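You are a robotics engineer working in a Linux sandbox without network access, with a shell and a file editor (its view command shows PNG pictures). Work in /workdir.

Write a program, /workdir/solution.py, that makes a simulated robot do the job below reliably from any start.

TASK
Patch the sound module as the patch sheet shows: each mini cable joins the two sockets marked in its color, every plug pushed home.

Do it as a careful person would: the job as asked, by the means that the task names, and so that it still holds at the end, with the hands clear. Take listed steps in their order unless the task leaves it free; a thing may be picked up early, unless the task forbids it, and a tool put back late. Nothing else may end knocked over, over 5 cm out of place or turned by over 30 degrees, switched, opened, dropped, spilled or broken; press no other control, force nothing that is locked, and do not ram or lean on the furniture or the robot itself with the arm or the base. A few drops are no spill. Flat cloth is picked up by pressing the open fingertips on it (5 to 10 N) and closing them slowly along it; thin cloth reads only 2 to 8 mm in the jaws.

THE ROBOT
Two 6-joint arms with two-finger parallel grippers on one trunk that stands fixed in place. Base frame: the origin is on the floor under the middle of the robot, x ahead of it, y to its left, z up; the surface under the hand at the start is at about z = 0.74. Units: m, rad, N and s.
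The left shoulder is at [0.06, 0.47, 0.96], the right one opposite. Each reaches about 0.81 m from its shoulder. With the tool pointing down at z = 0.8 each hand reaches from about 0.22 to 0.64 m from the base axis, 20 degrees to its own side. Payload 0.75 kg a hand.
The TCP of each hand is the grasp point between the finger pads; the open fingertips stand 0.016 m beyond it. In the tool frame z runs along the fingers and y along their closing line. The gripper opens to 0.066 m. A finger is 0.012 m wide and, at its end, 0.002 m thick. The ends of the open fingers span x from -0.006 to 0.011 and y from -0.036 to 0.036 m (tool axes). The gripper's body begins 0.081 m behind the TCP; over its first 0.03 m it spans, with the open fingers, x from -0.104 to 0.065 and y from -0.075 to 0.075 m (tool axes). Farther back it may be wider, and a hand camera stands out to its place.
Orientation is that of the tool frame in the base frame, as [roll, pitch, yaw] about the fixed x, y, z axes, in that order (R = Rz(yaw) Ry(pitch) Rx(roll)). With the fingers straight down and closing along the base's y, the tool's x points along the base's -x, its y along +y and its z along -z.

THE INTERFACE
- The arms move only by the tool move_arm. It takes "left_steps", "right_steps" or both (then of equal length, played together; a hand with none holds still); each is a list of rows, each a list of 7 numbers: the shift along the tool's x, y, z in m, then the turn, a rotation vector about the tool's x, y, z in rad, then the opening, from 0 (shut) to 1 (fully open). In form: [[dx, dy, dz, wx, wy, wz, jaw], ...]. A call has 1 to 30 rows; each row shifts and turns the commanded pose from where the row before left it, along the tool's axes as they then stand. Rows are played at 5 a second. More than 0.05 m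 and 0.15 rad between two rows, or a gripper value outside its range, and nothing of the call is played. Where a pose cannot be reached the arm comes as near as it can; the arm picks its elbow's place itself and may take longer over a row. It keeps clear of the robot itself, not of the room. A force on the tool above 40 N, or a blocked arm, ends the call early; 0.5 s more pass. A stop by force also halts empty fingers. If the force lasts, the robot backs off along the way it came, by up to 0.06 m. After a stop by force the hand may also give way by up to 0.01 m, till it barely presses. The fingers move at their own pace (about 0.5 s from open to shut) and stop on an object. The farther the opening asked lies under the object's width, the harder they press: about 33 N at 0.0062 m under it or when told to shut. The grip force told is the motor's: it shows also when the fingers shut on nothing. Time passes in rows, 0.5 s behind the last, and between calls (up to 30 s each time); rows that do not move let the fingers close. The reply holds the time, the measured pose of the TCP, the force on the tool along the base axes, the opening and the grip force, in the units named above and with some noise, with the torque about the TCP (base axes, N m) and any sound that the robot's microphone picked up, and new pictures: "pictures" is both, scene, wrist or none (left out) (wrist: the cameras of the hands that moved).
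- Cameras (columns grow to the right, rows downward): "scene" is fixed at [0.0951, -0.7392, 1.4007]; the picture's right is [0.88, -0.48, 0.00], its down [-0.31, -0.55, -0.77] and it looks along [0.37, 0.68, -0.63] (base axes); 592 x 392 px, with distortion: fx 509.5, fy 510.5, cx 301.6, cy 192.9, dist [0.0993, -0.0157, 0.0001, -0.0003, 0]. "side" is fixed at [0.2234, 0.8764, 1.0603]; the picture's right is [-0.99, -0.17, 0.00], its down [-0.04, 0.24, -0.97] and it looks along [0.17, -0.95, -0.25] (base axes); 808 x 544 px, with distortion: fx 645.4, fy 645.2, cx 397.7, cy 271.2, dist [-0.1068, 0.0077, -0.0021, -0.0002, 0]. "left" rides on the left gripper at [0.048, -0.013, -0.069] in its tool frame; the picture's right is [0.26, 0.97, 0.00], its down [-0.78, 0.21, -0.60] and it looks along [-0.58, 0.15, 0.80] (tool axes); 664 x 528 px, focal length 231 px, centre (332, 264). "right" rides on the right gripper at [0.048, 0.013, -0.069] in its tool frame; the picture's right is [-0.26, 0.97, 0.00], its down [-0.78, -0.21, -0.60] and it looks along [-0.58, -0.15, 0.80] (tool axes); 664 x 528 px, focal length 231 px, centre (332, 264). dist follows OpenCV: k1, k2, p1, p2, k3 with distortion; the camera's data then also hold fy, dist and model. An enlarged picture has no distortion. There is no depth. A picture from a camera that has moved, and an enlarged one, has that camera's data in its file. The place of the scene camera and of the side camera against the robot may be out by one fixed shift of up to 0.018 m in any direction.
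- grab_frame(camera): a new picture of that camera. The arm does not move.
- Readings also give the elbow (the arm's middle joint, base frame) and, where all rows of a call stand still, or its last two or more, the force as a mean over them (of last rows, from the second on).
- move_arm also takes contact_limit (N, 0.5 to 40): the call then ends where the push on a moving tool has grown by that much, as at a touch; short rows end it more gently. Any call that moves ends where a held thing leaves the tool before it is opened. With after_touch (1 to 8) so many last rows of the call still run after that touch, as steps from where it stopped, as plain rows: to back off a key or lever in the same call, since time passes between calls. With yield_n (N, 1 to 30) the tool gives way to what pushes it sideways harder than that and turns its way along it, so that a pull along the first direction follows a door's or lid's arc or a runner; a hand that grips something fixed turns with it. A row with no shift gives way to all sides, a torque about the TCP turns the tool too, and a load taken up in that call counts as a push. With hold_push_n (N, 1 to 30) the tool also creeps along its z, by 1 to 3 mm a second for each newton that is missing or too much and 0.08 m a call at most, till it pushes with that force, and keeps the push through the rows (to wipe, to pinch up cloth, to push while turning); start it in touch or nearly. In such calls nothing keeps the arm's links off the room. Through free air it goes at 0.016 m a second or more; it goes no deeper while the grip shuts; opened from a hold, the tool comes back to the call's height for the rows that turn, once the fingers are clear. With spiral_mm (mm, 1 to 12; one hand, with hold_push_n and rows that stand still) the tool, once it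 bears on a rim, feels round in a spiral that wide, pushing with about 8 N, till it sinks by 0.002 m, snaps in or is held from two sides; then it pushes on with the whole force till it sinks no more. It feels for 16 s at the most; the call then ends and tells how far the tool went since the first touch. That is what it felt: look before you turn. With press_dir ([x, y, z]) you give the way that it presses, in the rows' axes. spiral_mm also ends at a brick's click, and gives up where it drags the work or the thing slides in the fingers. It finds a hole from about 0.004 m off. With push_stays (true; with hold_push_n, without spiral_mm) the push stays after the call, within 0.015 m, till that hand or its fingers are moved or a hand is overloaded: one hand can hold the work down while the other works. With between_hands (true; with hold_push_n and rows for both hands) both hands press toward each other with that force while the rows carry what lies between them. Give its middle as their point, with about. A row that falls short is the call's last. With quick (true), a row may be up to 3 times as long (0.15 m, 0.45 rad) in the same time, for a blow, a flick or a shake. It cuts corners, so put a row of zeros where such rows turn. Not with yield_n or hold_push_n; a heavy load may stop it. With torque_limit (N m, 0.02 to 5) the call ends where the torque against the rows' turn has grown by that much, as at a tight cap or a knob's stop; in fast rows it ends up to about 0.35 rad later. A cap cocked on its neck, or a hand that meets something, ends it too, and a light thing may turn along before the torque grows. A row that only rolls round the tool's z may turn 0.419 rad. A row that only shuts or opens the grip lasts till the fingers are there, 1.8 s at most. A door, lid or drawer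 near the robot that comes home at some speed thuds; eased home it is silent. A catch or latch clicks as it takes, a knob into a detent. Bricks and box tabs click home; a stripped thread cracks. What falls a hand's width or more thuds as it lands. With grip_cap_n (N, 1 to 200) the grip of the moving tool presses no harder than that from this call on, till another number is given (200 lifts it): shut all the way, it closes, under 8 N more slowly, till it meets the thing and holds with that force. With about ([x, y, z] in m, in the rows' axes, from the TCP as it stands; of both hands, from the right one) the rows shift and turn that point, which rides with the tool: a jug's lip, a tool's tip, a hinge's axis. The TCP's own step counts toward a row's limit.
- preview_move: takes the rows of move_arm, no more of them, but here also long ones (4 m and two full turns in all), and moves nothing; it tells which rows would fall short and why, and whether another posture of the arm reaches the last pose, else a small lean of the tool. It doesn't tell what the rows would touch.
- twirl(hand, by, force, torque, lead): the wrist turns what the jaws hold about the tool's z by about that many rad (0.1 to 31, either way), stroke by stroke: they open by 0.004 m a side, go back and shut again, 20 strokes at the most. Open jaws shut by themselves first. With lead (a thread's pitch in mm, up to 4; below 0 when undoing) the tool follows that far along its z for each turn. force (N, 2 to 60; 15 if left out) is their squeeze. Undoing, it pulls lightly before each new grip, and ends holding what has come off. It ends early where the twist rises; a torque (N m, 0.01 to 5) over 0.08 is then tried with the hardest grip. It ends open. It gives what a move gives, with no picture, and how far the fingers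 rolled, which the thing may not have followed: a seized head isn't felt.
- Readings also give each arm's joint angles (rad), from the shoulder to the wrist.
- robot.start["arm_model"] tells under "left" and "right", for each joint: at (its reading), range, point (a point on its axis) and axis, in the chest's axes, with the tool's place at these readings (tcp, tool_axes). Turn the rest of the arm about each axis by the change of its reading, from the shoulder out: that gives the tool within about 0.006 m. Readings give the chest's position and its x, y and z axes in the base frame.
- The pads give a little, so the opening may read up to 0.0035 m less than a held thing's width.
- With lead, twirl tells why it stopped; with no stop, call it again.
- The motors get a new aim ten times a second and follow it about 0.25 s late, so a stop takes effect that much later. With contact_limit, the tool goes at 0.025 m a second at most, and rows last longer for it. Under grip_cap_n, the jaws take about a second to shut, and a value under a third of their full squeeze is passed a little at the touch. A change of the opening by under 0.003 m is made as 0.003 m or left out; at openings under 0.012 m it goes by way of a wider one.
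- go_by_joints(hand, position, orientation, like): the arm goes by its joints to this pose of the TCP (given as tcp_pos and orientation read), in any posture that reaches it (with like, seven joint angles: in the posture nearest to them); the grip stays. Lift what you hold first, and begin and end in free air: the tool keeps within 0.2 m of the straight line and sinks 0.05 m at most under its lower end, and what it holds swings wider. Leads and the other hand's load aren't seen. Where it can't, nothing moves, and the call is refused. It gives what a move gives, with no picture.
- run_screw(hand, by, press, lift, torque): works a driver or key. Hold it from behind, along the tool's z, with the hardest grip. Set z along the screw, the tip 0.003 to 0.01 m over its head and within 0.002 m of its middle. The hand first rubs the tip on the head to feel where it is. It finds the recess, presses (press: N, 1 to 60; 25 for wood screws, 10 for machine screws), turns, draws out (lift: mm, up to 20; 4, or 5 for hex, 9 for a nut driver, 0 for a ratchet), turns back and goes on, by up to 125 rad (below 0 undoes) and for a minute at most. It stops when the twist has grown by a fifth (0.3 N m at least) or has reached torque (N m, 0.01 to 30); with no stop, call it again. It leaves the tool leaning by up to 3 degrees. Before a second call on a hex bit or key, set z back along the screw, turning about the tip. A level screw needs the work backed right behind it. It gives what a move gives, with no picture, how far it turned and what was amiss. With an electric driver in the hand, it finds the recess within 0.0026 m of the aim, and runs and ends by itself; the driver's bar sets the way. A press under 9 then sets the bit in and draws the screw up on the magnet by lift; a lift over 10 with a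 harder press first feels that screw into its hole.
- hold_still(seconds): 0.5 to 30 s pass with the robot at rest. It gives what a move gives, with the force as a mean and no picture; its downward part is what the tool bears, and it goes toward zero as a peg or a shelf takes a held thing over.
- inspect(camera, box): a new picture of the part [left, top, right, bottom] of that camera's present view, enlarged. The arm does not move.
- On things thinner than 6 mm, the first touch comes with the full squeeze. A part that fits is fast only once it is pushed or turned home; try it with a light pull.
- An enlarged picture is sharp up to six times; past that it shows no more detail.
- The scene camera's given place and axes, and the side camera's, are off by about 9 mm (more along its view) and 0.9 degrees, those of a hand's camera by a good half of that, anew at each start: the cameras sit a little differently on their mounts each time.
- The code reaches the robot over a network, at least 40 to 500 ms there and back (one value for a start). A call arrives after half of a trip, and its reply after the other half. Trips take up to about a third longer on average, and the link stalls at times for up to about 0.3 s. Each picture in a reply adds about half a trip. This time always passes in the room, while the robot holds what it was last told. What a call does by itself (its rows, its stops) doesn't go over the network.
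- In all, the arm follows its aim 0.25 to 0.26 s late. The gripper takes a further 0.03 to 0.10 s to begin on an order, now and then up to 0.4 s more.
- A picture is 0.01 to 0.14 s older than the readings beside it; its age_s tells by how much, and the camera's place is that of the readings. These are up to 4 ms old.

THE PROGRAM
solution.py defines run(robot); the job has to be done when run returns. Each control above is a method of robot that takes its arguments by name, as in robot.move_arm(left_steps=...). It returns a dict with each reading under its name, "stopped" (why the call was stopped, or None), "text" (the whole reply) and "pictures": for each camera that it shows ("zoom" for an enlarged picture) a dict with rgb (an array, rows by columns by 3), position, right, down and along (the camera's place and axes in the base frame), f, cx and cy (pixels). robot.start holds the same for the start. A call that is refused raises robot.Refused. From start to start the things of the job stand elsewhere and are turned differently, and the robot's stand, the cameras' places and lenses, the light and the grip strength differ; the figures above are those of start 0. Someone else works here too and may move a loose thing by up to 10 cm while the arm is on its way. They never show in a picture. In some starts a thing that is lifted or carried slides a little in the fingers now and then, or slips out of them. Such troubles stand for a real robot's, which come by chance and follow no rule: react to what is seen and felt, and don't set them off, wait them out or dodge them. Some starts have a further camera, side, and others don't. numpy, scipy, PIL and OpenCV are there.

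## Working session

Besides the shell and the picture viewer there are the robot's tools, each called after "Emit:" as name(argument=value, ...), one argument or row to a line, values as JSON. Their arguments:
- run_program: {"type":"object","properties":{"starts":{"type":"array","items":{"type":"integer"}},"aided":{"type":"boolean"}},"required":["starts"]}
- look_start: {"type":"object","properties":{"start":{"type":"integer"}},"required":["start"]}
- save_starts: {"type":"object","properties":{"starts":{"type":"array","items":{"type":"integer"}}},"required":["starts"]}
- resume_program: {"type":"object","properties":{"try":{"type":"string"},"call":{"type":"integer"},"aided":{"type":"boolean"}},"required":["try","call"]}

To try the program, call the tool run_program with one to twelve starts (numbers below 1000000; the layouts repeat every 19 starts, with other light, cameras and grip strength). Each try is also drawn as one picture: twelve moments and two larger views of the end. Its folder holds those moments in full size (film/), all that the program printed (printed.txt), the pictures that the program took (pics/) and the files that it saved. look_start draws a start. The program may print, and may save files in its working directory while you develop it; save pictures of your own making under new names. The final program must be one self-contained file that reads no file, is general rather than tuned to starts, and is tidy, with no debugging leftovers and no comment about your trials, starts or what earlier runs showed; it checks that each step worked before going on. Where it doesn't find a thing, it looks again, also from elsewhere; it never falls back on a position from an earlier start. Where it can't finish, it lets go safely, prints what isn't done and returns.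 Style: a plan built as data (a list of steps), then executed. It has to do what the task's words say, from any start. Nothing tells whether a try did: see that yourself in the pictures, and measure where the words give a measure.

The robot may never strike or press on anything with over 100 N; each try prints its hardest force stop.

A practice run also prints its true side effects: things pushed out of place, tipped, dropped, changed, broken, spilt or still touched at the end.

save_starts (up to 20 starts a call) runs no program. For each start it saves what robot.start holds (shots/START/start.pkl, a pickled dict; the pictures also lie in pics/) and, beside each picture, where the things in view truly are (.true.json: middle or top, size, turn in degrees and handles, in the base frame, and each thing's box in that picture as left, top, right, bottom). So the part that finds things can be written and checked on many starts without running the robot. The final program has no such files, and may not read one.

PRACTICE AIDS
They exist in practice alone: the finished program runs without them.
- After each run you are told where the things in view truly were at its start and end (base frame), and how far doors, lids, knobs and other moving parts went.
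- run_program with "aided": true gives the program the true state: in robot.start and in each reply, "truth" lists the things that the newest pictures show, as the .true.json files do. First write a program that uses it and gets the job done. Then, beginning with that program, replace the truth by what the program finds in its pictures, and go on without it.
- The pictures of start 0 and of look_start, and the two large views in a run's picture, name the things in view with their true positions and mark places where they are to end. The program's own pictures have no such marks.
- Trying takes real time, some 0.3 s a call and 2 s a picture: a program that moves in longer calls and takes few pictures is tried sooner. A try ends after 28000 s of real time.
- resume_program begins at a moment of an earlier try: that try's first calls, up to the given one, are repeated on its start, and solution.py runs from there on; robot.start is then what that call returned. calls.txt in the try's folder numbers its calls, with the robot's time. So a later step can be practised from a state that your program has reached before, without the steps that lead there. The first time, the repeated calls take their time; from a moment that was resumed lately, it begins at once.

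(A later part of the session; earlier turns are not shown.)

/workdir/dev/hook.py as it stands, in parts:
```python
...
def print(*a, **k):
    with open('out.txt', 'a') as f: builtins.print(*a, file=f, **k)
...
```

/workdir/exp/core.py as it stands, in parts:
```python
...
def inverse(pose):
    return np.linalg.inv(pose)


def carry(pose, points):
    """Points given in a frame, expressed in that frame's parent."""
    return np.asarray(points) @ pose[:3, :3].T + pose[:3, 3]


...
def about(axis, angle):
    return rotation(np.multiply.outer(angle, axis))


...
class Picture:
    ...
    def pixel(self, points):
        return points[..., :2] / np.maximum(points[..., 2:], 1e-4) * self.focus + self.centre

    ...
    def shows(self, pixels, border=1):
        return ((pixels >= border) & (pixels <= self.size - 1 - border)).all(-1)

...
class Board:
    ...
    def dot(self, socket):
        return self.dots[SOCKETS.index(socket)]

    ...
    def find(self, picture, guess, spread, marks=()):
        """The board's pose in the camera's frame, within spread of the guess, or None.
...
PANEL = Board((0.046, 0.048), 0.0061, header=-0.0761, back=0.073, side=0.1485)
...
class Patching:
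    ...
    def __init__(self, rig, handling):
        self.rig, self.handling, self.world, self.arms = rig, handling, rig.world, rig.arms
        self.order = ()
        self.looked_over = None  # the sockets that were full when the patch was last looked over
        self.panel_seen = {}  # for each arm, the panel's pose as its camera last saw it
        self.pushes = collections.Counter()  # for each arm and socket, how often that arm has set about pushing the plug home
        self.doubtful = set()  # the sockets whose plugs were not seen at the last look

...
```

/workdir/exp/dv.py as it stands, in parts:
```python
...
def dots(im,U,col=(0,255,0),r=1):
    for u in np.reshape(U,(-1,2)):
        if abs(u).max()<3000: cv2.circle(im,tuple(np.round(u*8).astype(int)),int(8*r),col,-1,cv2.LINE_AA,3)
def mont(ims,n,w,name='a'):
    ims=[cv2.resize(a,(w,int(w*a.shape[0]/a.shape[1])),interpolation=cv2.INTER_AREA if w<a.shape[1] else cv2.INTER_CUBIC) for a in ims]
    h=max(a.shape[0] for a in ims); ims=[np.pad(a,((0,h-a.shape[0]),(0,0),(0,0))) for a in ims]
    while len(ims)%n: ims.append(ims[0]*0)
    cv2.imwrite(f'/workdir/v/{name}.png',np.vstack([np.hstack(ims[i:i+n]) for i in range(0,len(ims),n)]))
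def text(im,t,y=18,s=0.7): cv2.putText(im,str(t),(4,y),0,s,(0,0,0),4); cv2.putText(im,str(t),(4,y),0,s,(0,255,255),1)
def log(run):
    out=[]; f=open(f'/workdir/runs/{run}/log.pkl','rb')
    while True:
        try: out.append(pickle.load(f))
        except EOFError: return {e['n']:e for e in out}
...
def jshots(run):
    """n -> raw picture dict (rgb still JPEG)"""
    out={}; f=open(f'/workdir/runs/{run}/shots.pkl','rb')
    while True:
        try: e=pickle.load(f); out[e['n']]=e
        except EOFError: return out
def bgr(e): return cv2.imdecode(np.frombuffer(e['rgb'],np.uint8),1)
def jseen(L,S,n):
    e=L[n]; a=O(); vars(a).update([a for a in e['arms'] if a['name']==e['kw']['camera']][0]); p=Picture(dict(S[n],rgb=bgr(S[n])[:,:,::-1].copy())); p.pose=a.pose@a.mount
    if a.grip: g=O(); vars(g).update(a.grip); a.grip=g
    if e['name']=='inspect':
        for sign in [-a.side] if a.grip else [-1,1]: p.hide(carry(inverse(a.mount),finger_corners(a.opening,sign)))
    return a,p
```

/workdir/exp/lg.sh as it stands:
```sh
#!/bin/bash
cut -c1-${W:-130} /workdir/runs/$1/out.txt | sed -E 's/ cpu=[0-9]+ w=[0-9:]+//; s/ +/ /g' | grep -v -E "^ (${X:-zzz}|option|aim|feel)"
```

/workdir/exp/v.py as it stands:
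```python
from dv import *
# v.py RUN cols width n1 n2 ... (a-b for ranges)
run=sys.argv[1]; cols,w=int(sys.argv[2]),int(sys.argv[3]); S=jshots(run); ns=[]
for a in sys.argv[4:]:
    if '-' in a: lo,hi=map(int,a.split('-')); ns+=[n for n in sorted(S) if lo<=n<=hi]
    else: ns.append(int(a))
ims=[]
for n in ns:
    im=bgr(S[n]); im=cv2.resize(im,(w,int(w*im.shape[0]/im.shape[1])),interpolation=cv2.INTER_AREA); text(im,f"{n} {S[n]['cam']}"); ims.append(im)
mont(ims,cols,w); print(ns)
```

View /workdir/v/a.png

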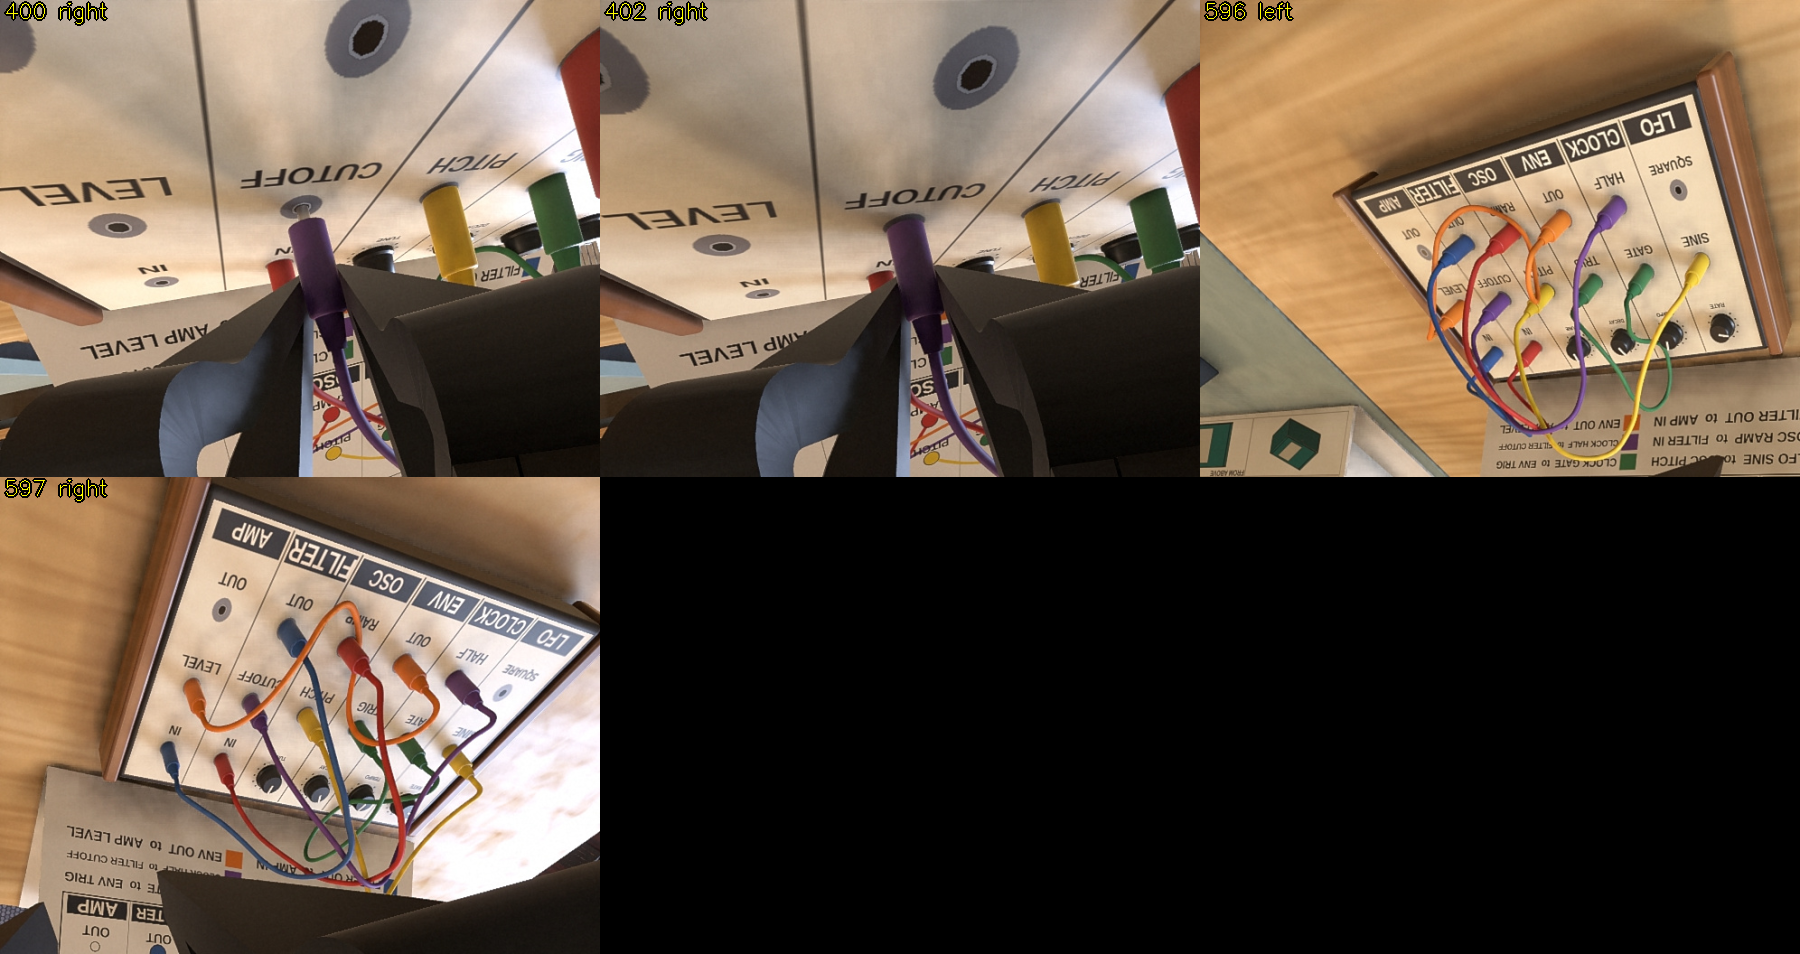

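```bash
cd /workdir/exp; cat > t101.py <<'EOF'
from dv import *
run=sys.argv[1]; sock=(int(sys.argv[2]),int(sys.argv[3])); lo,hi=int(sys.argv[4]),int(sys.argv[5]); step=int(sys.argv[6]) if len(sys.argv)>6 else 1
L=log(run); S=jshots(run); ims=[]
ns=sorted(L)
for n in sorted(S):
    if not lo<=n<=hi or S[n]['cam']=='scene': continue
    a,p=jseen(L,S,n); nx=L[ns[min(ns.index(n)+1,len(ns)-1)]]
    ps=nx['panel_seen'].get(a.name)
    if ps is None: continue
    seen=PANEL.find(p,inverse(p.pose)@ps,0.03)
    if seen is None: continue
    pt=carry(seen,PANEL.dot(sock)); u=p.pixel(pt)
    if pt[2]<0.02 or not p.shows(u): continue
    f=p.focus; h=int(0.016*f/pt[2]); im=bgr(S[n])
    ring=p.pixel(carry(seen,PANEL.dot(sock)+0.0055*about(Z,np.arange(0,6.28,0.4))[...,0])); 
    M=np.array([[150/h,0,150-u[0]*150/h],[0,150/h,130-u[1]*150/h]]); c=cv2.warpAffine(im,M,(300,300),flags=cv2.INTER_CUBIC)
    dots(c,ring@M[:,:2].T+M[:,2],(0,255,0),1); text(c,f"{n} {a.name[0]} {pt[2]*1e3:.0f}",s=.5); ims.append(c)
mont(ims[::step][:24],6,300); print(len(ims))
EOF
python3 t101.py 034_start68 1 4 400 600 2
```

```text
57
```

View /workdir/v/a.png

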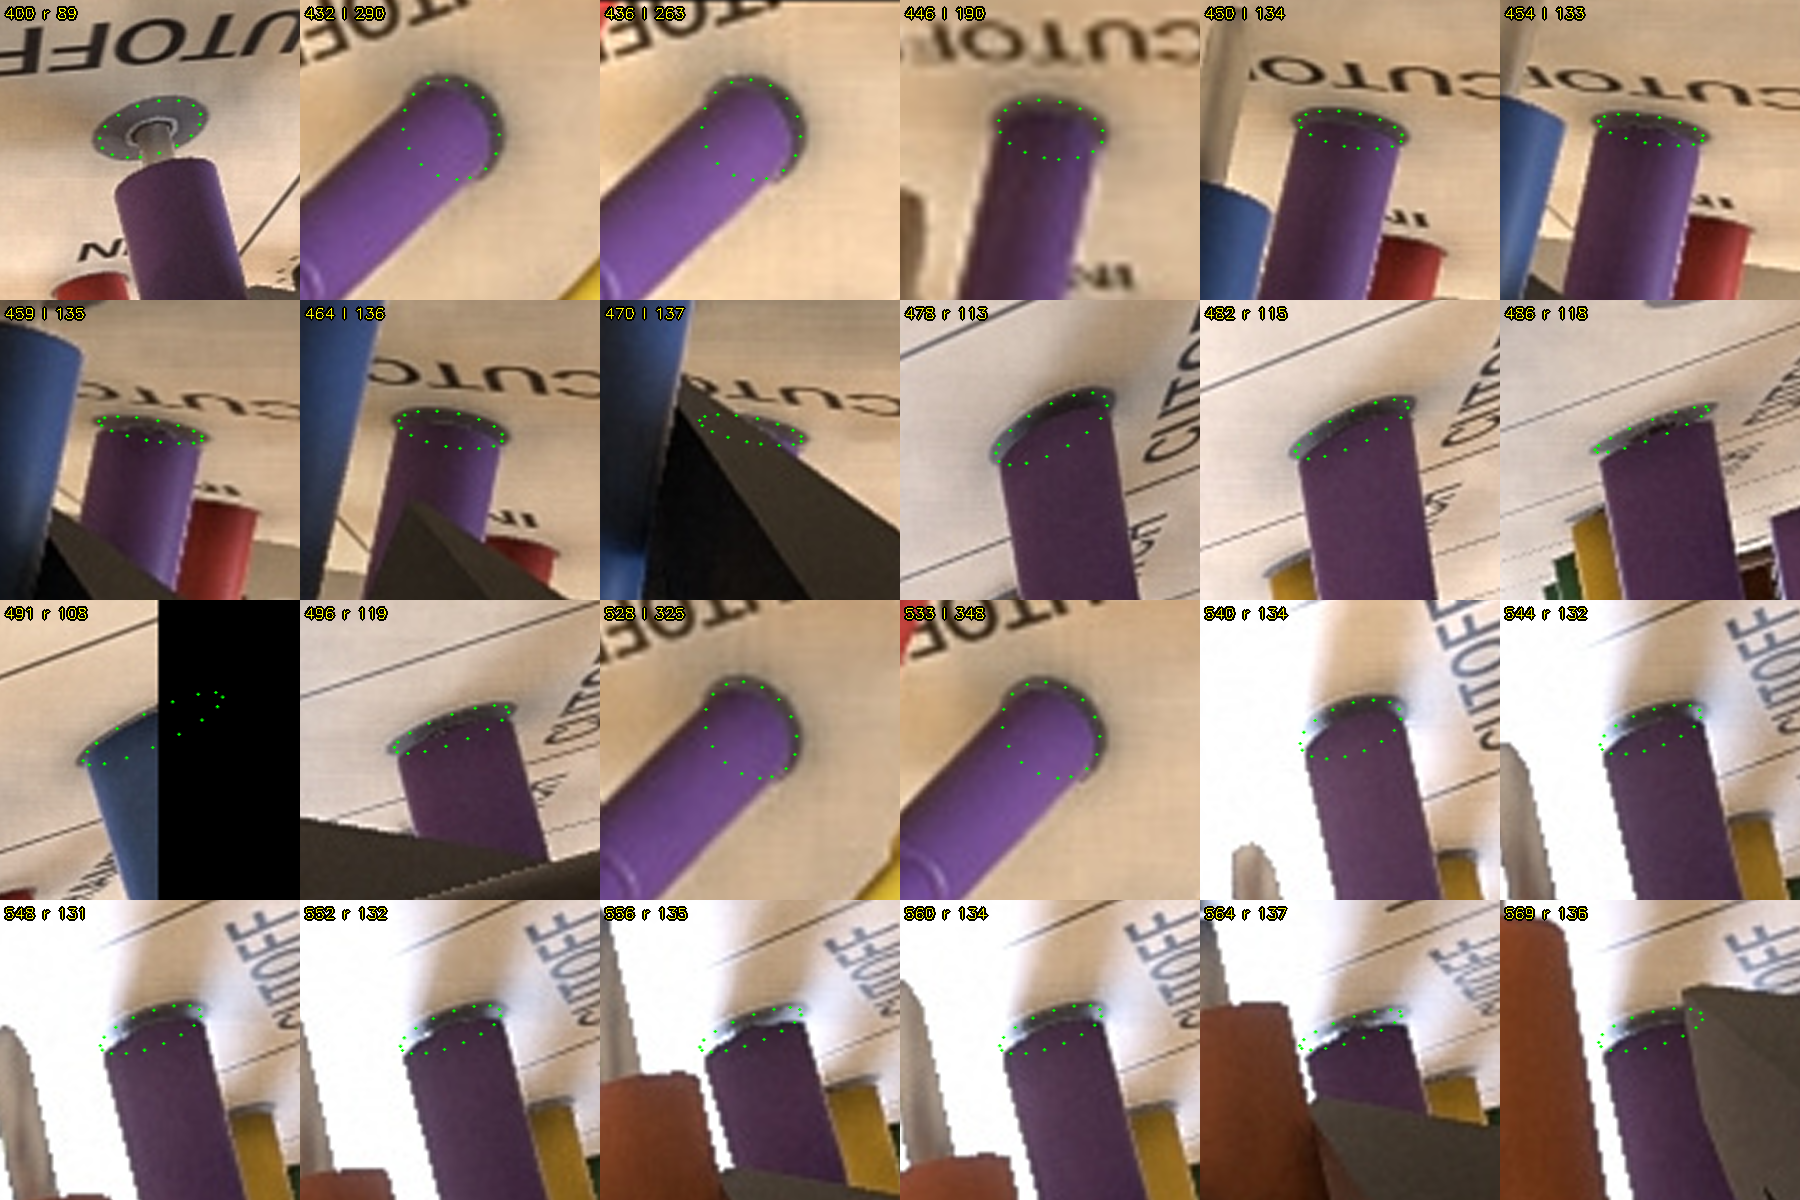

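```bash
cd /workdir/exp; cat ../src/b_arm.py; cat > t102.py <<'EOF'
from dv import *
run=sys.argv[1]; L=log(run); ns=sorted(L)
for n in range(int(sys.argv[3]),int(sys.argv[4])+1):
    e=L[n]
    if e['name']!='move_arm': print(n,e['name']); continue
    a=[a for a in L[n+1]['arms'] if a['name']==sys.argv[2]][0]; rows=np.array(e['kw'].get(a['name']+'_steps',[[0]*7]))
    print(n,len(rows),'jaw',rows[-1,6].round(2),'pos',(a['pose'][:3,3]*1e3).round(1),'F',a['force'],'open',a['opening'],'lead',(a['lead']*1e3).round(0),'q',a['joints'].round(2), 'snap' if 'snap' in e['text'] else '')
EOF
python3 t102.py 034_start68 right 399 406
```

```text
# ---------------------------------------------------------------------- arms

UPPER_ARM, FOREARM, HAND = np.hypot(0.3, 0.06), 0.3, 0.2
ELBOW_OFFSET = np.arctan2(0.06, 0.3)
# Working ranges: the elbow and the wrist stay bent, away from their singularities.
JOINT_LOW = np.array([-2.6, -1.5, ELBOW_OFFSET + 0.3, -2.95, 0.25, -2.95])
JOINT_HIGH = np.array([2.6, 1.17, 2.9, 2.95, 2.1, 2.95])
# How far friction lets each joint rest behind its command, and how that grows with each metre of reach.
JOINT_PLAY = np.array([0.0025, 0.0085, 0.0075, 0.003, 0.004, 0.003])
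LOAD_PLAY = np.array([0, 0.023, 0, 0, 0, 0])
JOINT_STIFFNESS = np.array([160, 215, 440, 52, 110, 50])
SHOULDER, WRIST = np.array([0, 1, 0, 0, 0, 0]), np.array([0, 0, 0, 1, 1, 1])
FULL_OPENING = 0.066
FINGER_END, FINGER_MIDDLE = 0.016, 0.0045
BODY_SPHERES = 10


def hand_spheres(side, opening):
    """Spheres (x, y, z, radius) that cover a hand, in its tool frame: first its body, then its fingers."""
    spheres = [(0, 0, -0.14, 0.04), (0, 0, -0.19, 0.036),
               (0.054, -0.014 * side, -0.078, 0.016), (0.036, -0.013 * side, -0.092, 0.012),
               (-0.087, 0, -0.116, 0.026), (-0.05, 0, -0.118, 0.022)]
    spheres += [(0, y, -0.103, 0.027) for y in (-0.052, -0.018, 0.018, 0.052)]
    for z, radius in ((0.012, 0.004), (0.002, 0.007), (-0.012, 0.011), (-0.032, 0.017), (-0.058, 0.023)):
        aside = opening / 2 + 0.7 * radius - 0.002
        spheres += [(FINGER_MIDDLE, sign * aside, z, radius) for sign in (-1, 1)]
    return np.array(spheres)


class Arm:
    """One arm's kinematics and its latest readings."""

    def __init__(self, name, start):
        self.name, self.side = name, SIDE[name]
        self.shoulder = np.array(start["chest position"]) + (0.06, 0.47 * self.side, 0)
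        self.lead, self.looseness = np.zeros(6), np.ones(6)
        self.jaw = 1.0
        self.grip = None
        self.read(start)
        self.lens = Picture(start["pictures"][name])
        self.mount = inverse(self.pose) @ self.lens.pose
        self.home = self.solve(frame(attitude(-0.5 * self.side, 25 * DEG), (0.3, 0.24 * self.side, 1.1)))[0]

    def read(self, reply):
        turn = Rotation.from_euler("xyz", reply[self.name + "_orientation"])
        self.pose = frame(turn.as_matrix(), reply[self.name + "_tcp_pos"])
        self.joints = self.solve(self.pose)[0]
        self.opening = reply[self.name + "_opening"]
        self.force = np.array(reply[self.name + "_wrist_force"])  # DEV

    def links(self, joints):
        """The tool's pose and the elbow's place for joint angles."""
        q = np.moveaxis(joints, -1, 0)
        waist = about(Z, q[0])
        upper, fore = waist @ about(Y, q[1] + ELBOW_OFFSET), waist @ about(Y, q[1] + q[2])
        tool = fore @ about(Z, q[3]) @ about(Y, q[4]) @ about(Z, q[5])
        elbow = self.shoulder + UPPER_ARM * upper[..., 2]
        return frame(tool, elbow + FOREARM * fore[..., 2] + HAND * tool[..., 2]), elbow

    def solve(self, pose):
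        """Joint angles for a tool pose, and their least margin (negative: out of reach)."""
        wrist = pose[..., :3, 3] - HAND * pose[..., :3, 2] - self.shoulder
        cosine = (length(wrist) ** 2 - UPPER_ARM ** 2 - FOREARM ** 2) / (2 * UPPER_ARM * FOREARM)
        bend = np.arccos(np.clip(cosine, -1, 1))
        waist = np.arctan2(wrist[..., 1], wrist[..., 0])
        lean = (np.arctan2(length(wrist[..., :2]), wrist[..., 2])
                - np.arctan2(FOREARM * np.sin(bend), UPPER_ARM + FOREARM * np.cos(bend)))
        w = about(Y, -lean - bend) @ about(Z, -waist) @ pose[..., :3, :3]
        joints = np.stack([waist, lean - ELBOW_OFFSET, bend + ELBOW_OFFSET,
                           np.arctan2(w[..., 1, 2], w[..., 0, 2]),
                           np.arccos(np.clip(w[..., 2, 2], -1, 1)),
                           np.arctan2(w[..., 2, 1], -w[..., 2, 0])], -1)
        return joints, np.minimum(joints - JOINT_LOW, JOINT_HIGH - joints).min(-1)

    def spheres(self, joints, opening=None):
        """Centres and radii of spheres that cover the hand and the arm."""
        pose, elbow = self.links(joints)
        hand = hand_spheres(self.side, self.opening if opening is None else opening)
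        centres = hand[:, :3] @ np.swapaxes(pose[..., :3, :3], -1, -2) + pose[..., None, :3, 3]
        wrist = pose[..., :3, 3] - HAND * pose[..., :3, 2]
        arm = [wrist + (elbow - wrist) * part for part in (0.2, 0.4, 0.6, 0.8, 1)]
        return np.concatenate([centres, np.stack(arm, -2)], -2), np.r_[hand[:, 3], [0.04] * len(arm)]

    def play(self, joints):
        reach = UPPER_ARM * np.sin(joints[1] + ELBOW_OFFSET) + FOREARM * np.sin(joints[1] + joints[2])
        return (JOINT_PLAY + LOAD_PLAY * reach) * self.looseness

    def aims(self, track):
        """Joint commands for a track, from the present one on: each joint is led by its play."""
        aims, lead = [self.joints + self.lead], self.lead
        for before, joints in zip([self.joints, *track], track):
            lead = np.clip(lead + 10 * (joints - before), -self.play(joints), self.play(joints))
            aims.append(joints + lead)
        return np.array(aims)

    def follow(self, before, aims):
        """Tell from where a free move has ended how far each joint's command now leads it."""
        errors, play, joints = np.linspace(-0.05, 0.05, 101)[:, None], self.play(self.joints), before
        moved, leads = self.joints - before, (aims[0] - before, aims[-1] - self.joints)
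        if 0.004 < abs(moved[1]) < 0.3 and leads[0][1] * np.sign(moved[1]) < -0.8 * play[1] and leads[1][1] * moved[1] > 0:
            # The shoulder has turned back, which shows how much play it has.
            ratio = abs(leads[1] - leads[0])[1] / (2 * play[1])
            self.looseness[1] = np.clip(self.looseness[1] * np.clip(ratio, 0.7, 1.3) ** 0.3, 0.7, 1.2)
        for aim in aims:
            joints = np.clip(joints, aim + errors - play, aim + errors + play)
        best = ((abs(joints - self.joints) - 0.002).clip(0) + 0.3 * abs(errors)).argmin(0)
        self.lead = aims[-1] + errors[best, 0] - self.joints

    def slopes(self, point):
        """How a point of the tool, given in its frame, moves with each joint: one row a joint."""
        places = self.links(self.joints + 1e-6 * np.eye(7, 6))[0][:, :3] @ (*point, 1)
        return (places[:6] - places[6]) / 1e-6

    def give(self, force):
        """How far the joints give way when the tool exerts a force."""
        return self.slopes((0, 0, 0)) @ force / JOINT_STIFFNESS

    def steps(self, track):
        """Shifts and turns, in the tool's axes, from each pose of a joint track to the next."""
        poses = self.links(track)[0]
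        steps = inverse(poses[:-1]) @ poses[1:]
        return np.c_[steps[:, :3, 3], rotation_vector(steps)]

399 7 jaw 0.0 pos [371.4 -82.4 816.8] F [-1.5  0.1  4.5] open 0.0095 lead [ 0. 15. -2.  0.  2.  4.] q [ 1.08  0.51  2.07 -2.01  0.52  2.54] 
400 inspect
401 7 jaw 0.0 pos [370.5 -83.1 812. ] F [-1.9 -3.   5.1] open 0.0095 lead [ 1. 19.  6. -9.  1. 14.] q [ 1.08  0.52  2.07 -2.03  0.53  2.56] snap
402 inspect
403 1 jaw 0.36 pos [370.5 -84.8 810.6] F [-0.7 -1.9 -0.5] open 0.0234 lead [ -0.  -2.  -0. -15.  -2.  14.] q [ 1.08  0.52  2.07 -2.02  0.53  2.55] 
404 2 jaw 0.36 pos [350.9 -95.5 827.9] F [ 2.7  3.2 -2.9] open 0.0234 lead [  2. -16.   8.   3.   4.  -3.] q [ 1.12  0.44  2.15 -1.96  0.55  2.52] 
405 3 jaw 0.36 pos [349.3 -95.7 900. ] F [ 0.4  0.4 -2.1] open 0.0234 lead [  1. -15.  -8.   3.  -3.  -1.] q [ 1.12  0.24  2.13 -1.6   0.5   2.09] 
406 grab_frame
```

```bash
cd /workdir/exp; python3 t101.py 034_start68 1 4 400 431 1; cp ../v/a.png ../v/b.png; python3 v.py 034_start68 2 800 402 406
```

```text
2
[402, 406]
```

View /workdir/v/b.png

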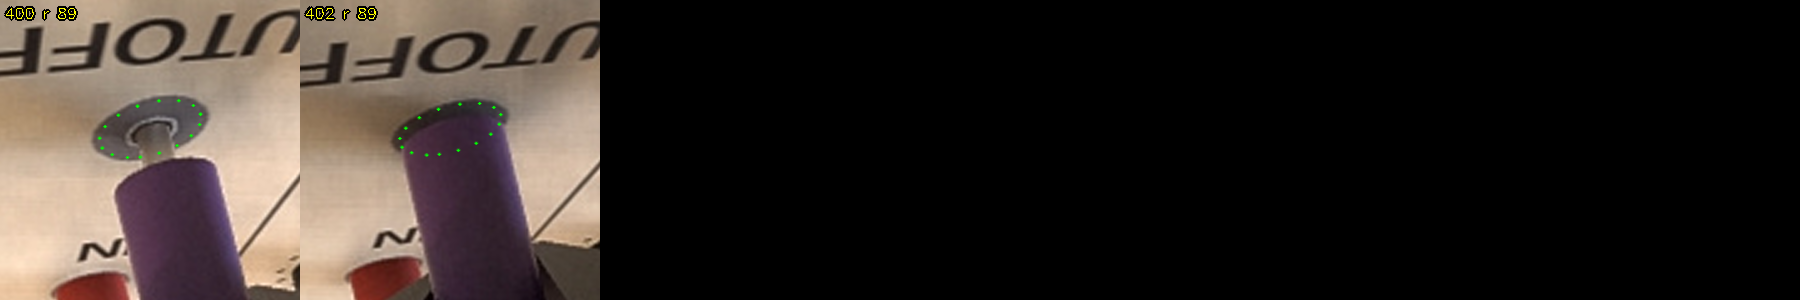

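View /workdir/v/a.png

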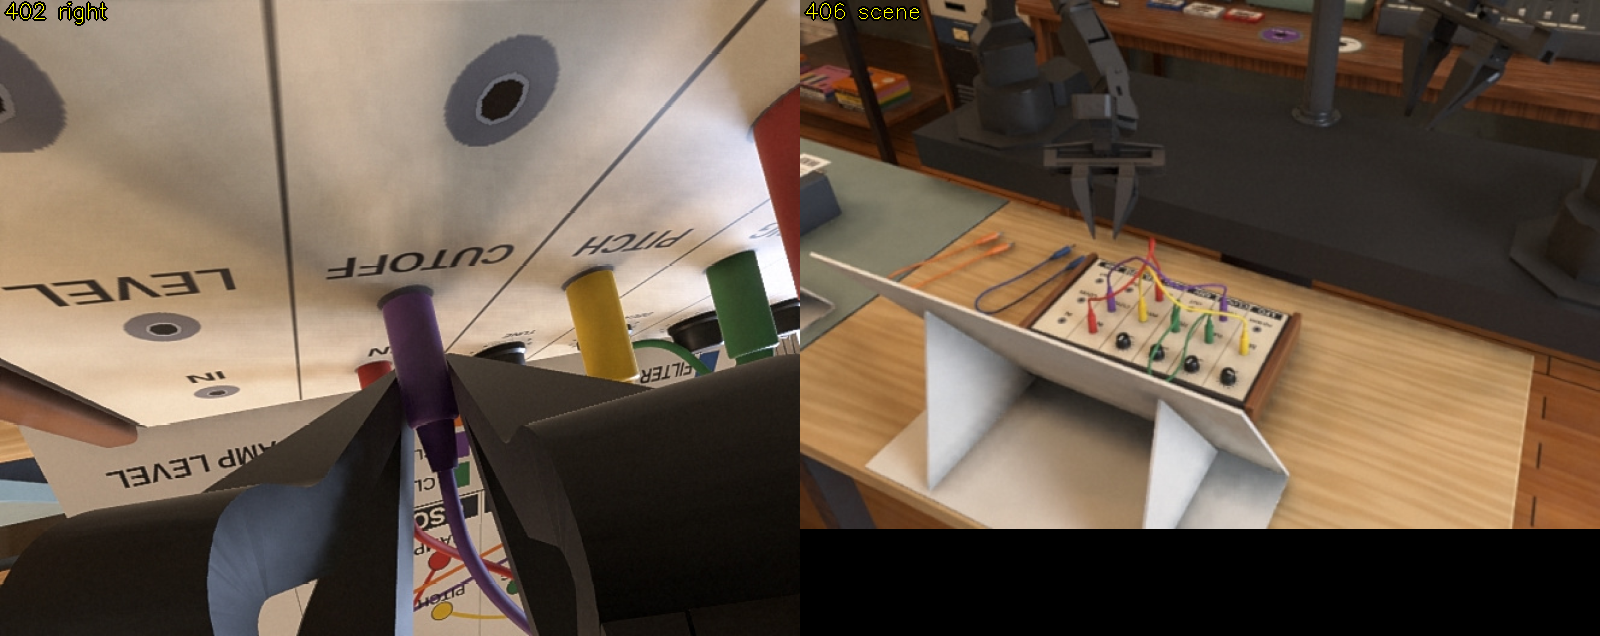

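```bash
cd /workdir; W=170 exp/lg.sh 034_start66 | sed -n '1,100p'
```

```text
 order ('green', 'blue', 'yellow', 'red', 'orange', 'purple')
[8 t=10] pick green
 pick [1.78, inf, 0.75, inf] left [0.392 0.335 0.746] 95.0 0.024499999999999997
 flanks 0.0 0.0
 over [ 1.3 6.5 -45.1] [0.3941 0.3399 0.7444] [-1. 0.05 0.01] [1. 0. 2.1]
 over [-0.1 2.3 1.9] [0.3945 0.3418 0.746 ] [-1. 0.05 0.05] [ 1.7 -1.2 2.5]
 touch 9.1 short 2.1 0.7574 [-5. 0.1 15.4]
 neighbour 0.0137
 touch 9.6 short 2.2 0.7577 [-1.6 0.6 1.6]
 shut 0.0097 [ 0.3 -0.6 -3. ]
 resting [ 0. 0. -0.] 270 1.4 [ 0.4 0.4 -0.2 -1.1 0.4 -0.2] 0.03
[24 t=40] swivel left
 swivel 0.0105 48.3 [-5.1 3.9 11.2]
 grip 1.05 gain 0.4 back 26.6 depth 3.6 [63.3 -2.2]
 swivel 0.009 46.2 [-9.3 8.9 28.5]
 grip 1.03 gain 0.03 back 26.6 depth 3.4 [62.3 -2. ]
 STOPPED 30 stopped in row 5 (left hand): the force on the tool passed its limit at 51 N (the readings are from after the stop); the commanded pose is now the measured 
 swivel 0.0108 45.0 [-2. 1.9 6.5]
 grip 1.05 gain 0.02 back 26.7 depth 4.0 [61.8 -1.7]
 swivel 0.0187 51.8 [-8.7 0.7 25.8]
 grip 1.16 gain 0.02 back 26.7 depth 3.8 [62.2 -1.7]
[35 t=56] lift left
[38 t=70] take_hanging right
 approach 10 -28 0.051 [ 0.57 -0.11 1.86 0.94 1.06 -0.8 ] [ 0.31 -0.02 0.973] [ 0. -0. -1.]
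 approach 30 -21 0.034 [ 0.68 0.28 1.08 0.7 1.69 -0.54] [ 0.286 -0.057 1.044] [-0.14 -0.29 -0.95]
 home [-56.5 -4.8 51.9] 3.3 [-0.15 -0.34 -0.93] [-4.9 -4.3 -3.6]
 home [-50.2 1.1 44.4] 3.2 [-0.23 -0.3 -0.93] [3. 1. 2.7]
 not seen 0.025
 home [-26.8 14.5 66. ] 8.3 [-0.5 -0.41 -0.76] [4.8 4.5 1.9]
 not seen 0.025
green: the right hand pushes the green plug away
[54 t=88] recover green
 grip 1.04 gain 0.0 back 26.9 depth 4.6 [61.1 -1.5]
[57 t=89] recover green
 grip 1.03 gain 0.01 back 26.9 depth 4.5 [61.3 -1.6]
[60 t=90] recover green
 grip 1.04 gain 0.01 back 26.9 depth 4.7 [61.2 -1.6]
[63 t=92] take_hanging right
 approach -50 -28 0.051 [ 1.5 -0.2 1.96 -0.91 0.93 1.93] [ 0.31 -0.02 0.973] [ 0. -0. -1.]
 approach -30 -28 0.018 [ 1.08 0.09 1.36 -0.09 1.23 0.83] [ 0.311 -0.042 1.004] [-0.3 -0.34 -0.89]
 home [-53.2 -4.8 59.3] 0.6 [-0.32 -0.33 -0.89] [-2. -4.8 -4. ]
 home [-16.4 2. 15.1] 3.5 [-0.34 -0.38 -0.86] [0.3 1.7 1.9]
 home [-12.8 7.9 -6.8] 2.3 [-0.35 -0.43 -0.83] [-2.9 -4.7 -2.3]
green: the right hand pushes the green plug away
[75 t=108] recover green
 grip 0.98 gain 0.02 back 26.9 depth 4.4 [60.8 -1. ]
[78 t=109] recover green
 grip 0.98 gain 0.02 back 27.1 depth 5.2 [61.3 -3.8]
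[81 t=110] recover green
 grip 0.98 gain 0.02 back 26.9 depth 4.7 [59.4 -3.3]
[84 t=111] take_hanging right
 approach -20 -7 0.071 [ 1.55 -0.26 2.47 -1.84 0.8 2.33] [ 0.31 -0.02 0.973] [ 0. -0. -1.]
 approach -60 -28 0.069 [ 1.61 0.38 1.56 -1.32 1.52 1.95] [ 0.319 -0.034 1.014] [ 0.01 -0.46 -0.89]
 home [-68. -12.9 18.7] 7.2 [-0.1 -0.52 -0.85] [ 0.6 -5.3 -1.1]
 home [-24.1 -0.7 6.3] 11.6 [ 0.07 -0.54 -0.84] [-0.5 6.1 0.1]
 home [-0.7 -0.2 -0.9] 7.6 [-0.05 -0.55 -0.83] [-1. 1.3 1.7]
 home [-0.7 -0.2 0.2] 6.5 [ 0.05 -0.55 -0.84] [-0.4 -0.6 -3. ]
 home [ 0.8 0.4 -1.3] 0.0 [-0.06 -0.55 -0.83] [0.3 0.6 1.3]
 shut 0.0097 [-0.4 -0.4 0.8]
 grip 1.01 gain 0.43 back 18.2 depth 7.8 [82.8 14.5]
[101 t=130] take_hanging right
[101 t=130] spread
 not seen 0.06
 not seen 0.12
green: the green plug is not where it was expected
[110 t=147] recover green
 grip 1.11 gain 0.18 back 26.7 depth 4.0 [61.2 0.3]
[113 t=147] recover green
 grip 1.13 gain 0.2 back 26.9 depth 4.4 [60.9 0.3]
[116 t=149] recover green
 grip 1.13 gain 0.01 back 26.8 depth 4.3 [60.5 0.3]
[119 t=150] take_hanging right
 approach -50 -28 0.051 [ 1.5 -0.2 1.96 -0.91 0.93 1.93] [ 0.31 -0.02 0.973] [ 0. -0. -1.]
 approach -30 -35 0.022 [ 1.11 0.07 1.45 -0.14 1.12 0.92] [ 0.311 -0.034 0.996] [-0.22 -0.4 -0.89]
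 home [-51.5 -3.5 58.4] 0.2 [-0.23 -0.39 -0.89] [-1.9 -5.7 -3.8]
 home [-12.7 0.5 14.2] 1.2 [-0.22 -0.39 -0.9 ] [-0.5 1.5 2.2]
 home [-4.2 3.3 -0.9] 2.0 [-0.24 -0.44 -0.87] [-0.8 -0.5 1.2]
 home [-5.8 4. -4.5] 0.7 [-0.21 -0.42 -0.88] [-2.3 -4.2 -2.5]
 home [-6.1 2.3 -2.4] 0.0 [-0.2 -0.42 -0.88] [-2.5 -5.4 -2.5]
 home [-8.5 3.3 -1.7] 0.0 [-0.21 -0.43 -0.88] [-3.4 -5.4 -2.2]
 home [-8.6 3.7 -1.1] 0.0 [-0.16 -0.43 -0.89] [-2.9 -5.2 -2.5]
 home [-7.4 6.2 -3.9] 0.0 [-0.13 -0.47 -0.87] [-3.4 -4.8 -1.9]
green: the right hand does not get round the green plug
[141 t=174] recover green
 grip 0.87 gain 0.01 back 26.9 depth 4.4 [61.1 0.3]
[144 t=175] recover green
 grip 0.88 gain 0.02 back 26.8 depth 4.4 [60.5 -1.4]
[147 t=176] recover green
 grip 0.86 gain 0.01 back 26.9 depth 4.4 [60.9 0. ]
[150 t=177] take_hanging right
 approach -60 -35 0.052 [ 1.58 -0.14 1.94 -1.03 1.04 2.26] [ 0.31 -0.02 0.973] [ 0. -0. -1.]
 approach 10 -21 0.019 [ 0.84 0.23 1.15 0.33 1.46 -0.12] [ 0.321 -0.05 1.008] [-0.14 -0.43 -0.89]
 home [-53.5 -1. 63.9] 0.2 [-0.17 -0.42 -0.89] [-5.8 -4.9 -4. ]
 home [-22.4 0. 12.6] 1.7 [-0.14 -0.47 -0.87] [0.8 0.8 2.3]
 home [-13.8 9.3 -3.5] 6.5 [-0.14 -0.54 -0.83] [-2.8 -3.2 -0.6]
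green: the right hand pushes the green plug away
[162 t=192] recover green
 grip 1.16 gain 0.06 back 27.1 depth 4.6 [62. -0.8]
[165 t=194] recover green
 grip 1.17 gain 0.06 back 27.0 depth 4.6 [61.8 -0.8]
```

```bash
cd /workdir; W=170 exp/lg.sh 034_start66 | awk '/pick blue/{p=1} p'; sed -n 268,306p src/i_hold.py
```

```text
[252 t=304] pick blue
 pick [5.93, 2.86] right [ 0.286 -0.148 0.733] 85.0 0.0305
 flanks 0.0 0.06
 not seen 0.025
 not seen 0.045
 not seen 0.07
blue: the blue plug is not where it was expected
[262 t=314] recover blue
[264 t=317] pick blue
 pick [inf, 0.25] right [ 0.271 -0.214 0.739] 85.0 0.0275
 flanks 0.0 0.02
 over [ 2.3 5.3 -36.7] [ 0.2683 -0.2085 0.7439] [-1. -0.08 0.01] [1.1 0.7 2.3]
 STOPPED 270 stopped in row 2 (right hand): the force on the tool passed its limit at 50 N (the readings are from after the stop); the commanded pose is now the measure
blue: a move ended early (stopped in row 2 (right hand): the force on the tool passed its limit at 50 N (the readings are from after the stop); the commanded pose is now 
[270 t=322] recover blue
[272 t=324] pick blue
blue: no blue plug was found within reach
[301 t=360] recover blue
[301 t=360] pick blue
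 pick [inf, 5.43] right [ 0.266 -0.21 0.74 ] 85.0 0.024499999999999997
 flanks 0.0 0.93
[304 t=362] part right
 over [ 11.3 4.2 -34.2] [ 0.2567 -0.1922 0.7463] [-0.99 0.15 -0.01] [-3.1 -3.3 1.5]
 STOPPED 307 stopped in row 2 (right hand): the force on the tool passed its limit at 52 N (the readings are from after the stop); the commanded pose is now the measure
blue: a move ended early (stopped in row 2 (right hand): the force on the tool passed its limit at 52 N (the readings are from after the stop); the commanded pose is now 
[307 t=366] recover blue
[309 t=368] put_down
[309 t=368] pick blue
 pick [5.83, 2.25] right [ 0.248 -0.188 0.748] 85.0 0.0215
 flanks 0.02 0.06
 over [ -9.5 5.7 -45.5] [ 0.2574 -0.1895 0.7444] [-0.99 0.13 0.02] [-2.5 -3.6 1.4]
 STOPPED 333 stopped in row 2 (right hand): the force on the tool passed its limit at 45 N (the readings are from after the stop); the commanded pose is now the measure
blue: a move ended early (stopped in row 2 (right hand): the force on the tool passed its limit at 45 N (the readings are from after the stop); the commanded pose is now 
[333 t=398] recover blue
[335 t=400] pick blue
 pick [inf, 5.08] right [ 0.268 -0.209 0.739] 85.0 0.024499999999999997
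 flanks 0.0 0.9
[338 t=402] part right
 over [ -1.6 0.2 -39. ] [ 0.2688 -0.2113 0.7408] [-1. -0.09 -0.01] [-2.8 -2.9 2.2]
 STOPPED 341 stopped in row 3 (right hand): the force on the tool passed its limit at 60 N (the readings are from after the stop); the commanded pose is now the measure
blue: a move ended early (stopped in row 3 (right hand): the force on the tool passed its limit at 60 N (the readings are from after the stop); the commanded pose is now 
[341 t=408] recover blue
[343 t=410] pick blue
 pick [inf, 5.87] right [ 0.268 -0.211 0.738] 85.0 0.024499999999999997
 flanks 0.0 0.92
[346 t=412] part right
 not seen 0.025
 not seen 0.045
 not seen 0.07
blue: the blue plug is not where it was expected
[353 t=422] recover blue
[355 t=424] pick blue
blue: no blue plug was found within reach
[384 t=463] recover blue
[384 t=463] put_down
[384 t=463] pick blue
blue: no blue plug was found within reach
[413 t=503] recover blue
[413 t=503] pick blue
 pick [inf, 5.81] right [ 0.27 -0.211 0.736] 85.0 0.024499999999999997
 flanks 0.0 0.95
 over [ 1.9 1.2 -35. ] [ 0.2684 -0.2087 0.7438] [-1. -0.08 0.01] [0.2 0.5 2.6]
 STOPPED 419 stopped in row 2 (right hand): the force on the tool passed its limit at 48 N (the readings are from after the stop); the commanded pose is now the measure
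blue: a move ended early (stopped in row 2 (right hand): the force on the tool passed its limit at 48 N (the readings are from after the stop); the commanded pose is now 
[419 t=510] recover blue
[421 t=512] pick blue
blue: no blue plug was found within reach
[450 t=551] recover blue
[450 t=551] pick blue
 pick [inf, 3.58] right [ 0.271 -0.212 0.735] 85.0 0.024499999999999997
 flanks 0.0 0.93
 over [ 1. 2. -34.8] [ 0.2684 -0.2083 0.7436] [-1. -0.08 0.01] [0.5 0.6 1.9]
 STOPPED 460 stopped in row 2 (right hand): the force on the tool passed its limit at 62 N (the readings are from after the stop); the commanded pose is now the measure
blue: a move ended early (stopped in row 2 (right hand): the force on the tool passed its limit at 62 N (the readings are from after the stop); the commanded pose is now 
[460 t=564] recover blue
[462 t=566] put_down
[462 t=566] pick blue
blue: no blue plug was found within reach
[491 t=604] recover blue
[491 t=604] pick blue
 pick [inf, 1.18] right [ 0.273 -0.212 0.744] 85.0 0.0305
 flanks 0.0 0.02
 over [ 2.7 2.2 -43.7] [ 0.268 -0.2089 0.7437] [-1. -0.08 0.01] [ 3.8 3.6 -2.4]
 STOPPED 501 stopped in row 3 (right hand): the force on the tool passed its limit at 48 N (the readings are from after the stop); the commanded pose is now the measure
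blue: a move ended early (stopped in row 3 (right hand): the force on the tool passed its limit at 48 N (the readings are from after the stop); the commanded pose is now 
[501 t=617] recover blue
[503 t=619] pick blue
blue: no blue plug was found within reach
[532 t=658] recover blue
[532 t=658] put_down
[532 t=658] finish
[532 t=658] put_down
Not done: the yellow cable is not patched.
Not done: the red cable is not patched.
Not done: the purple cable is not patched.
Not done: the blue cable is not patched.
Not done: the orange cable is not patched.
            self.rig.straight(arm, shift(0.04 * Z) @ arm.pose)
        angles = np.arange(75, 126, 10) * DEG
        behind = Hold(angles, PLUG_END + 0.008, PICK_DEPTH)
        behind.point += 0.0045 * side * Y
        poses = behind.tool(plug, unit(np.cross(plug[:3, 2], Z)))
        joints = self.rig.cheapest(arm, poses, abs(angles - 90 * DEG) + cramp(arm.solve(shift(0.06 * Z) @ poses)[1]), "the plugs")
        self.go_down(arm, colour, plug, behind, arm.links(joints)[0], 0)
        self.rig.set_jaw(arm, np.clip(2 * self.world.gaps(arm, arm.joints, 0.02)[1:].min(), NARROW, 0.05))
        self.rig.straight(arm, shift(0.05 * Z) @ arm.pose, pace=0.4)

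    def draw_forward(self, arm, forward):
        """Raise the plug and draw it forward as far as there is room, out from under a cable that may lie across it."""
        draws = np.linspace(0, 0.05, 6)
        poses = shift(np.outer(draws, forward) + 0.02 * Z) @ arm.pose
        joints, margin = arm.solve(poses)
        slack = CABLE_REACH - self.rig.tether([poses[:, :3, 3]] * 2)
        room = np.min([self.world.gaps(arm, joints)[:, 1:].min(1), margin, slack], 0)
        self.rig.straight(arm, poses[(draws + 5 * np.minimum.accumulate(room).clip(None, 0.02)).argmax()], pace=0.4)

    def come_over(self, arm, colour, plug, hold, aside):
        """By sight, bring the fingers a little above a lying plug, at most so far aside; tells how far they have to sink then."""
        first = plug
        for tries in range(7):
            if abs(plug[2, 2]) < 0.25:
                plug = plug_frame(on_axis(plug, PLUG_MIDDLE), level(plug[:3, 2]), PLUG_MIDDLE)
            plug = self.sight(arm, colour, plug, (CLOSE, 0.045, 0.07), hanging=False)
            if length(level(plug[:3, 2]) - level(first[:3, 2])) > 20 * DEG:
                raise Trouble(f"the {colour} plug has been moved")
            way = on_axis(plug, hold.back) + 0.009 * Z - carry(arm.pose, hold.point)
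            misses = way @ level(plug[:3, 2]) / 0.004, way @ arm.pose[:3, 1] / aside, way[2] / 0.005
            print('   over', (np.array(misses) * (4, aside * 1e3, 5)).round(1), plug[:3, 3].round(4), plug[:3, 2].round(2), arm.force)  # DEV
            if length(np.array(misses)) < max(1, 0.3 * tries + 0.1):
                return 0.009 - way[2]
            way[2] = max(way[2], TABLE_Z + 0.008 - carry(arm.pose, hold.point)[2]) + 0.016 * (length(way[:2]) > 0.01)
            self.rig.straight(arm, shift(way) @ arm.pose, pace=0.45)
        raise Trouble(f"the {arm.name} hand does not get over the {colour} plug")

    def touch_down(self, arm, distance):
        """Lower the fingertips till they rest lightly on the table; tells whether they got there."""
```

```bash
cd /workdir/exp; python3 v.py 034_start66 3 600 253-272 302-306; python3 t102.py 034_start66 right 264 272; python3 t102.py 034_start66 right 52 64;
```

```text
[253, 255, 257, 259, 261, 265, 267, 269, 302, 304, 306]
264 4 jaw 0.41 pos [ 329.1 -145.8  864.2] F [ 1.3 17.6 -6.6] open 0.0302 lead [ -2. -19.  -6.  -2.   2.   1.] q [0.84 0.39 1.71 0.08 1.08 0.83] 
265 grab_frame
266 1 jaw 1.0 pos [ 341.1 -166.   886.2] F [ 0.1 -0.4 -2.2] open 0.0655 lead [  2. -19.  -8.  -1.   2.   3.] q [ 0.84  0.34  1.71 -0.02  1.14  0.87] 
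267 inspect
268 4 jaw 0.36 pos [ 303.8 -210.9  801. ] F [1.1 0.7 2.3] open 0.0239 lead [-2. 18.  8.  3. -4. -3.] q [0.79 0.36 2.02 0.07 0.82 0.67] 
269 inspect
270 2 jaw 0.36 pos [ 303.  -210.5  791.6] F [-3.1 -3.4  3.9] open 0.0234 lead [0. 0. 0. 0. 0. 0.] q [0.79 0.38 2.04 0.07 0.78 0.68] 
271 1 jaw 0.36 pos [ 303.  -210.6  791.7] F [-3.1 -3.5  0.4] open 0.0236 lead [ 0.  0. -0.  0. -0.  0.] q [0.79 0.38 2.04 0.07 0.78 0.68] 
272 4 jaw 0.36 pos [ 307.9 -210.5  849.2] F [-0.1 -0.6 -3.2] open 0.0239 lead [ -2. -18.  -8.  -3.   4.   3.] q [0.78 0.26 1.98 0.06 0.96 0.68] 
52 inspect
53 hold_still
54 inspect
55 1 jaw 0 pos [ 251.5  -40.4 1020.2] F [0.5 0.  1. ] open 0.0661 lead [ 2. 18.  8. -1.  2.  1.] q [ 0.91  0.31  1.4   0.6   1.41 -0.56] 
56 inspectTraceback (most recent call last):
  File "/workdir/exp/t102.py", line 4, in <module>
    e=L[n]
      ~^^^
KeyError: 57
```

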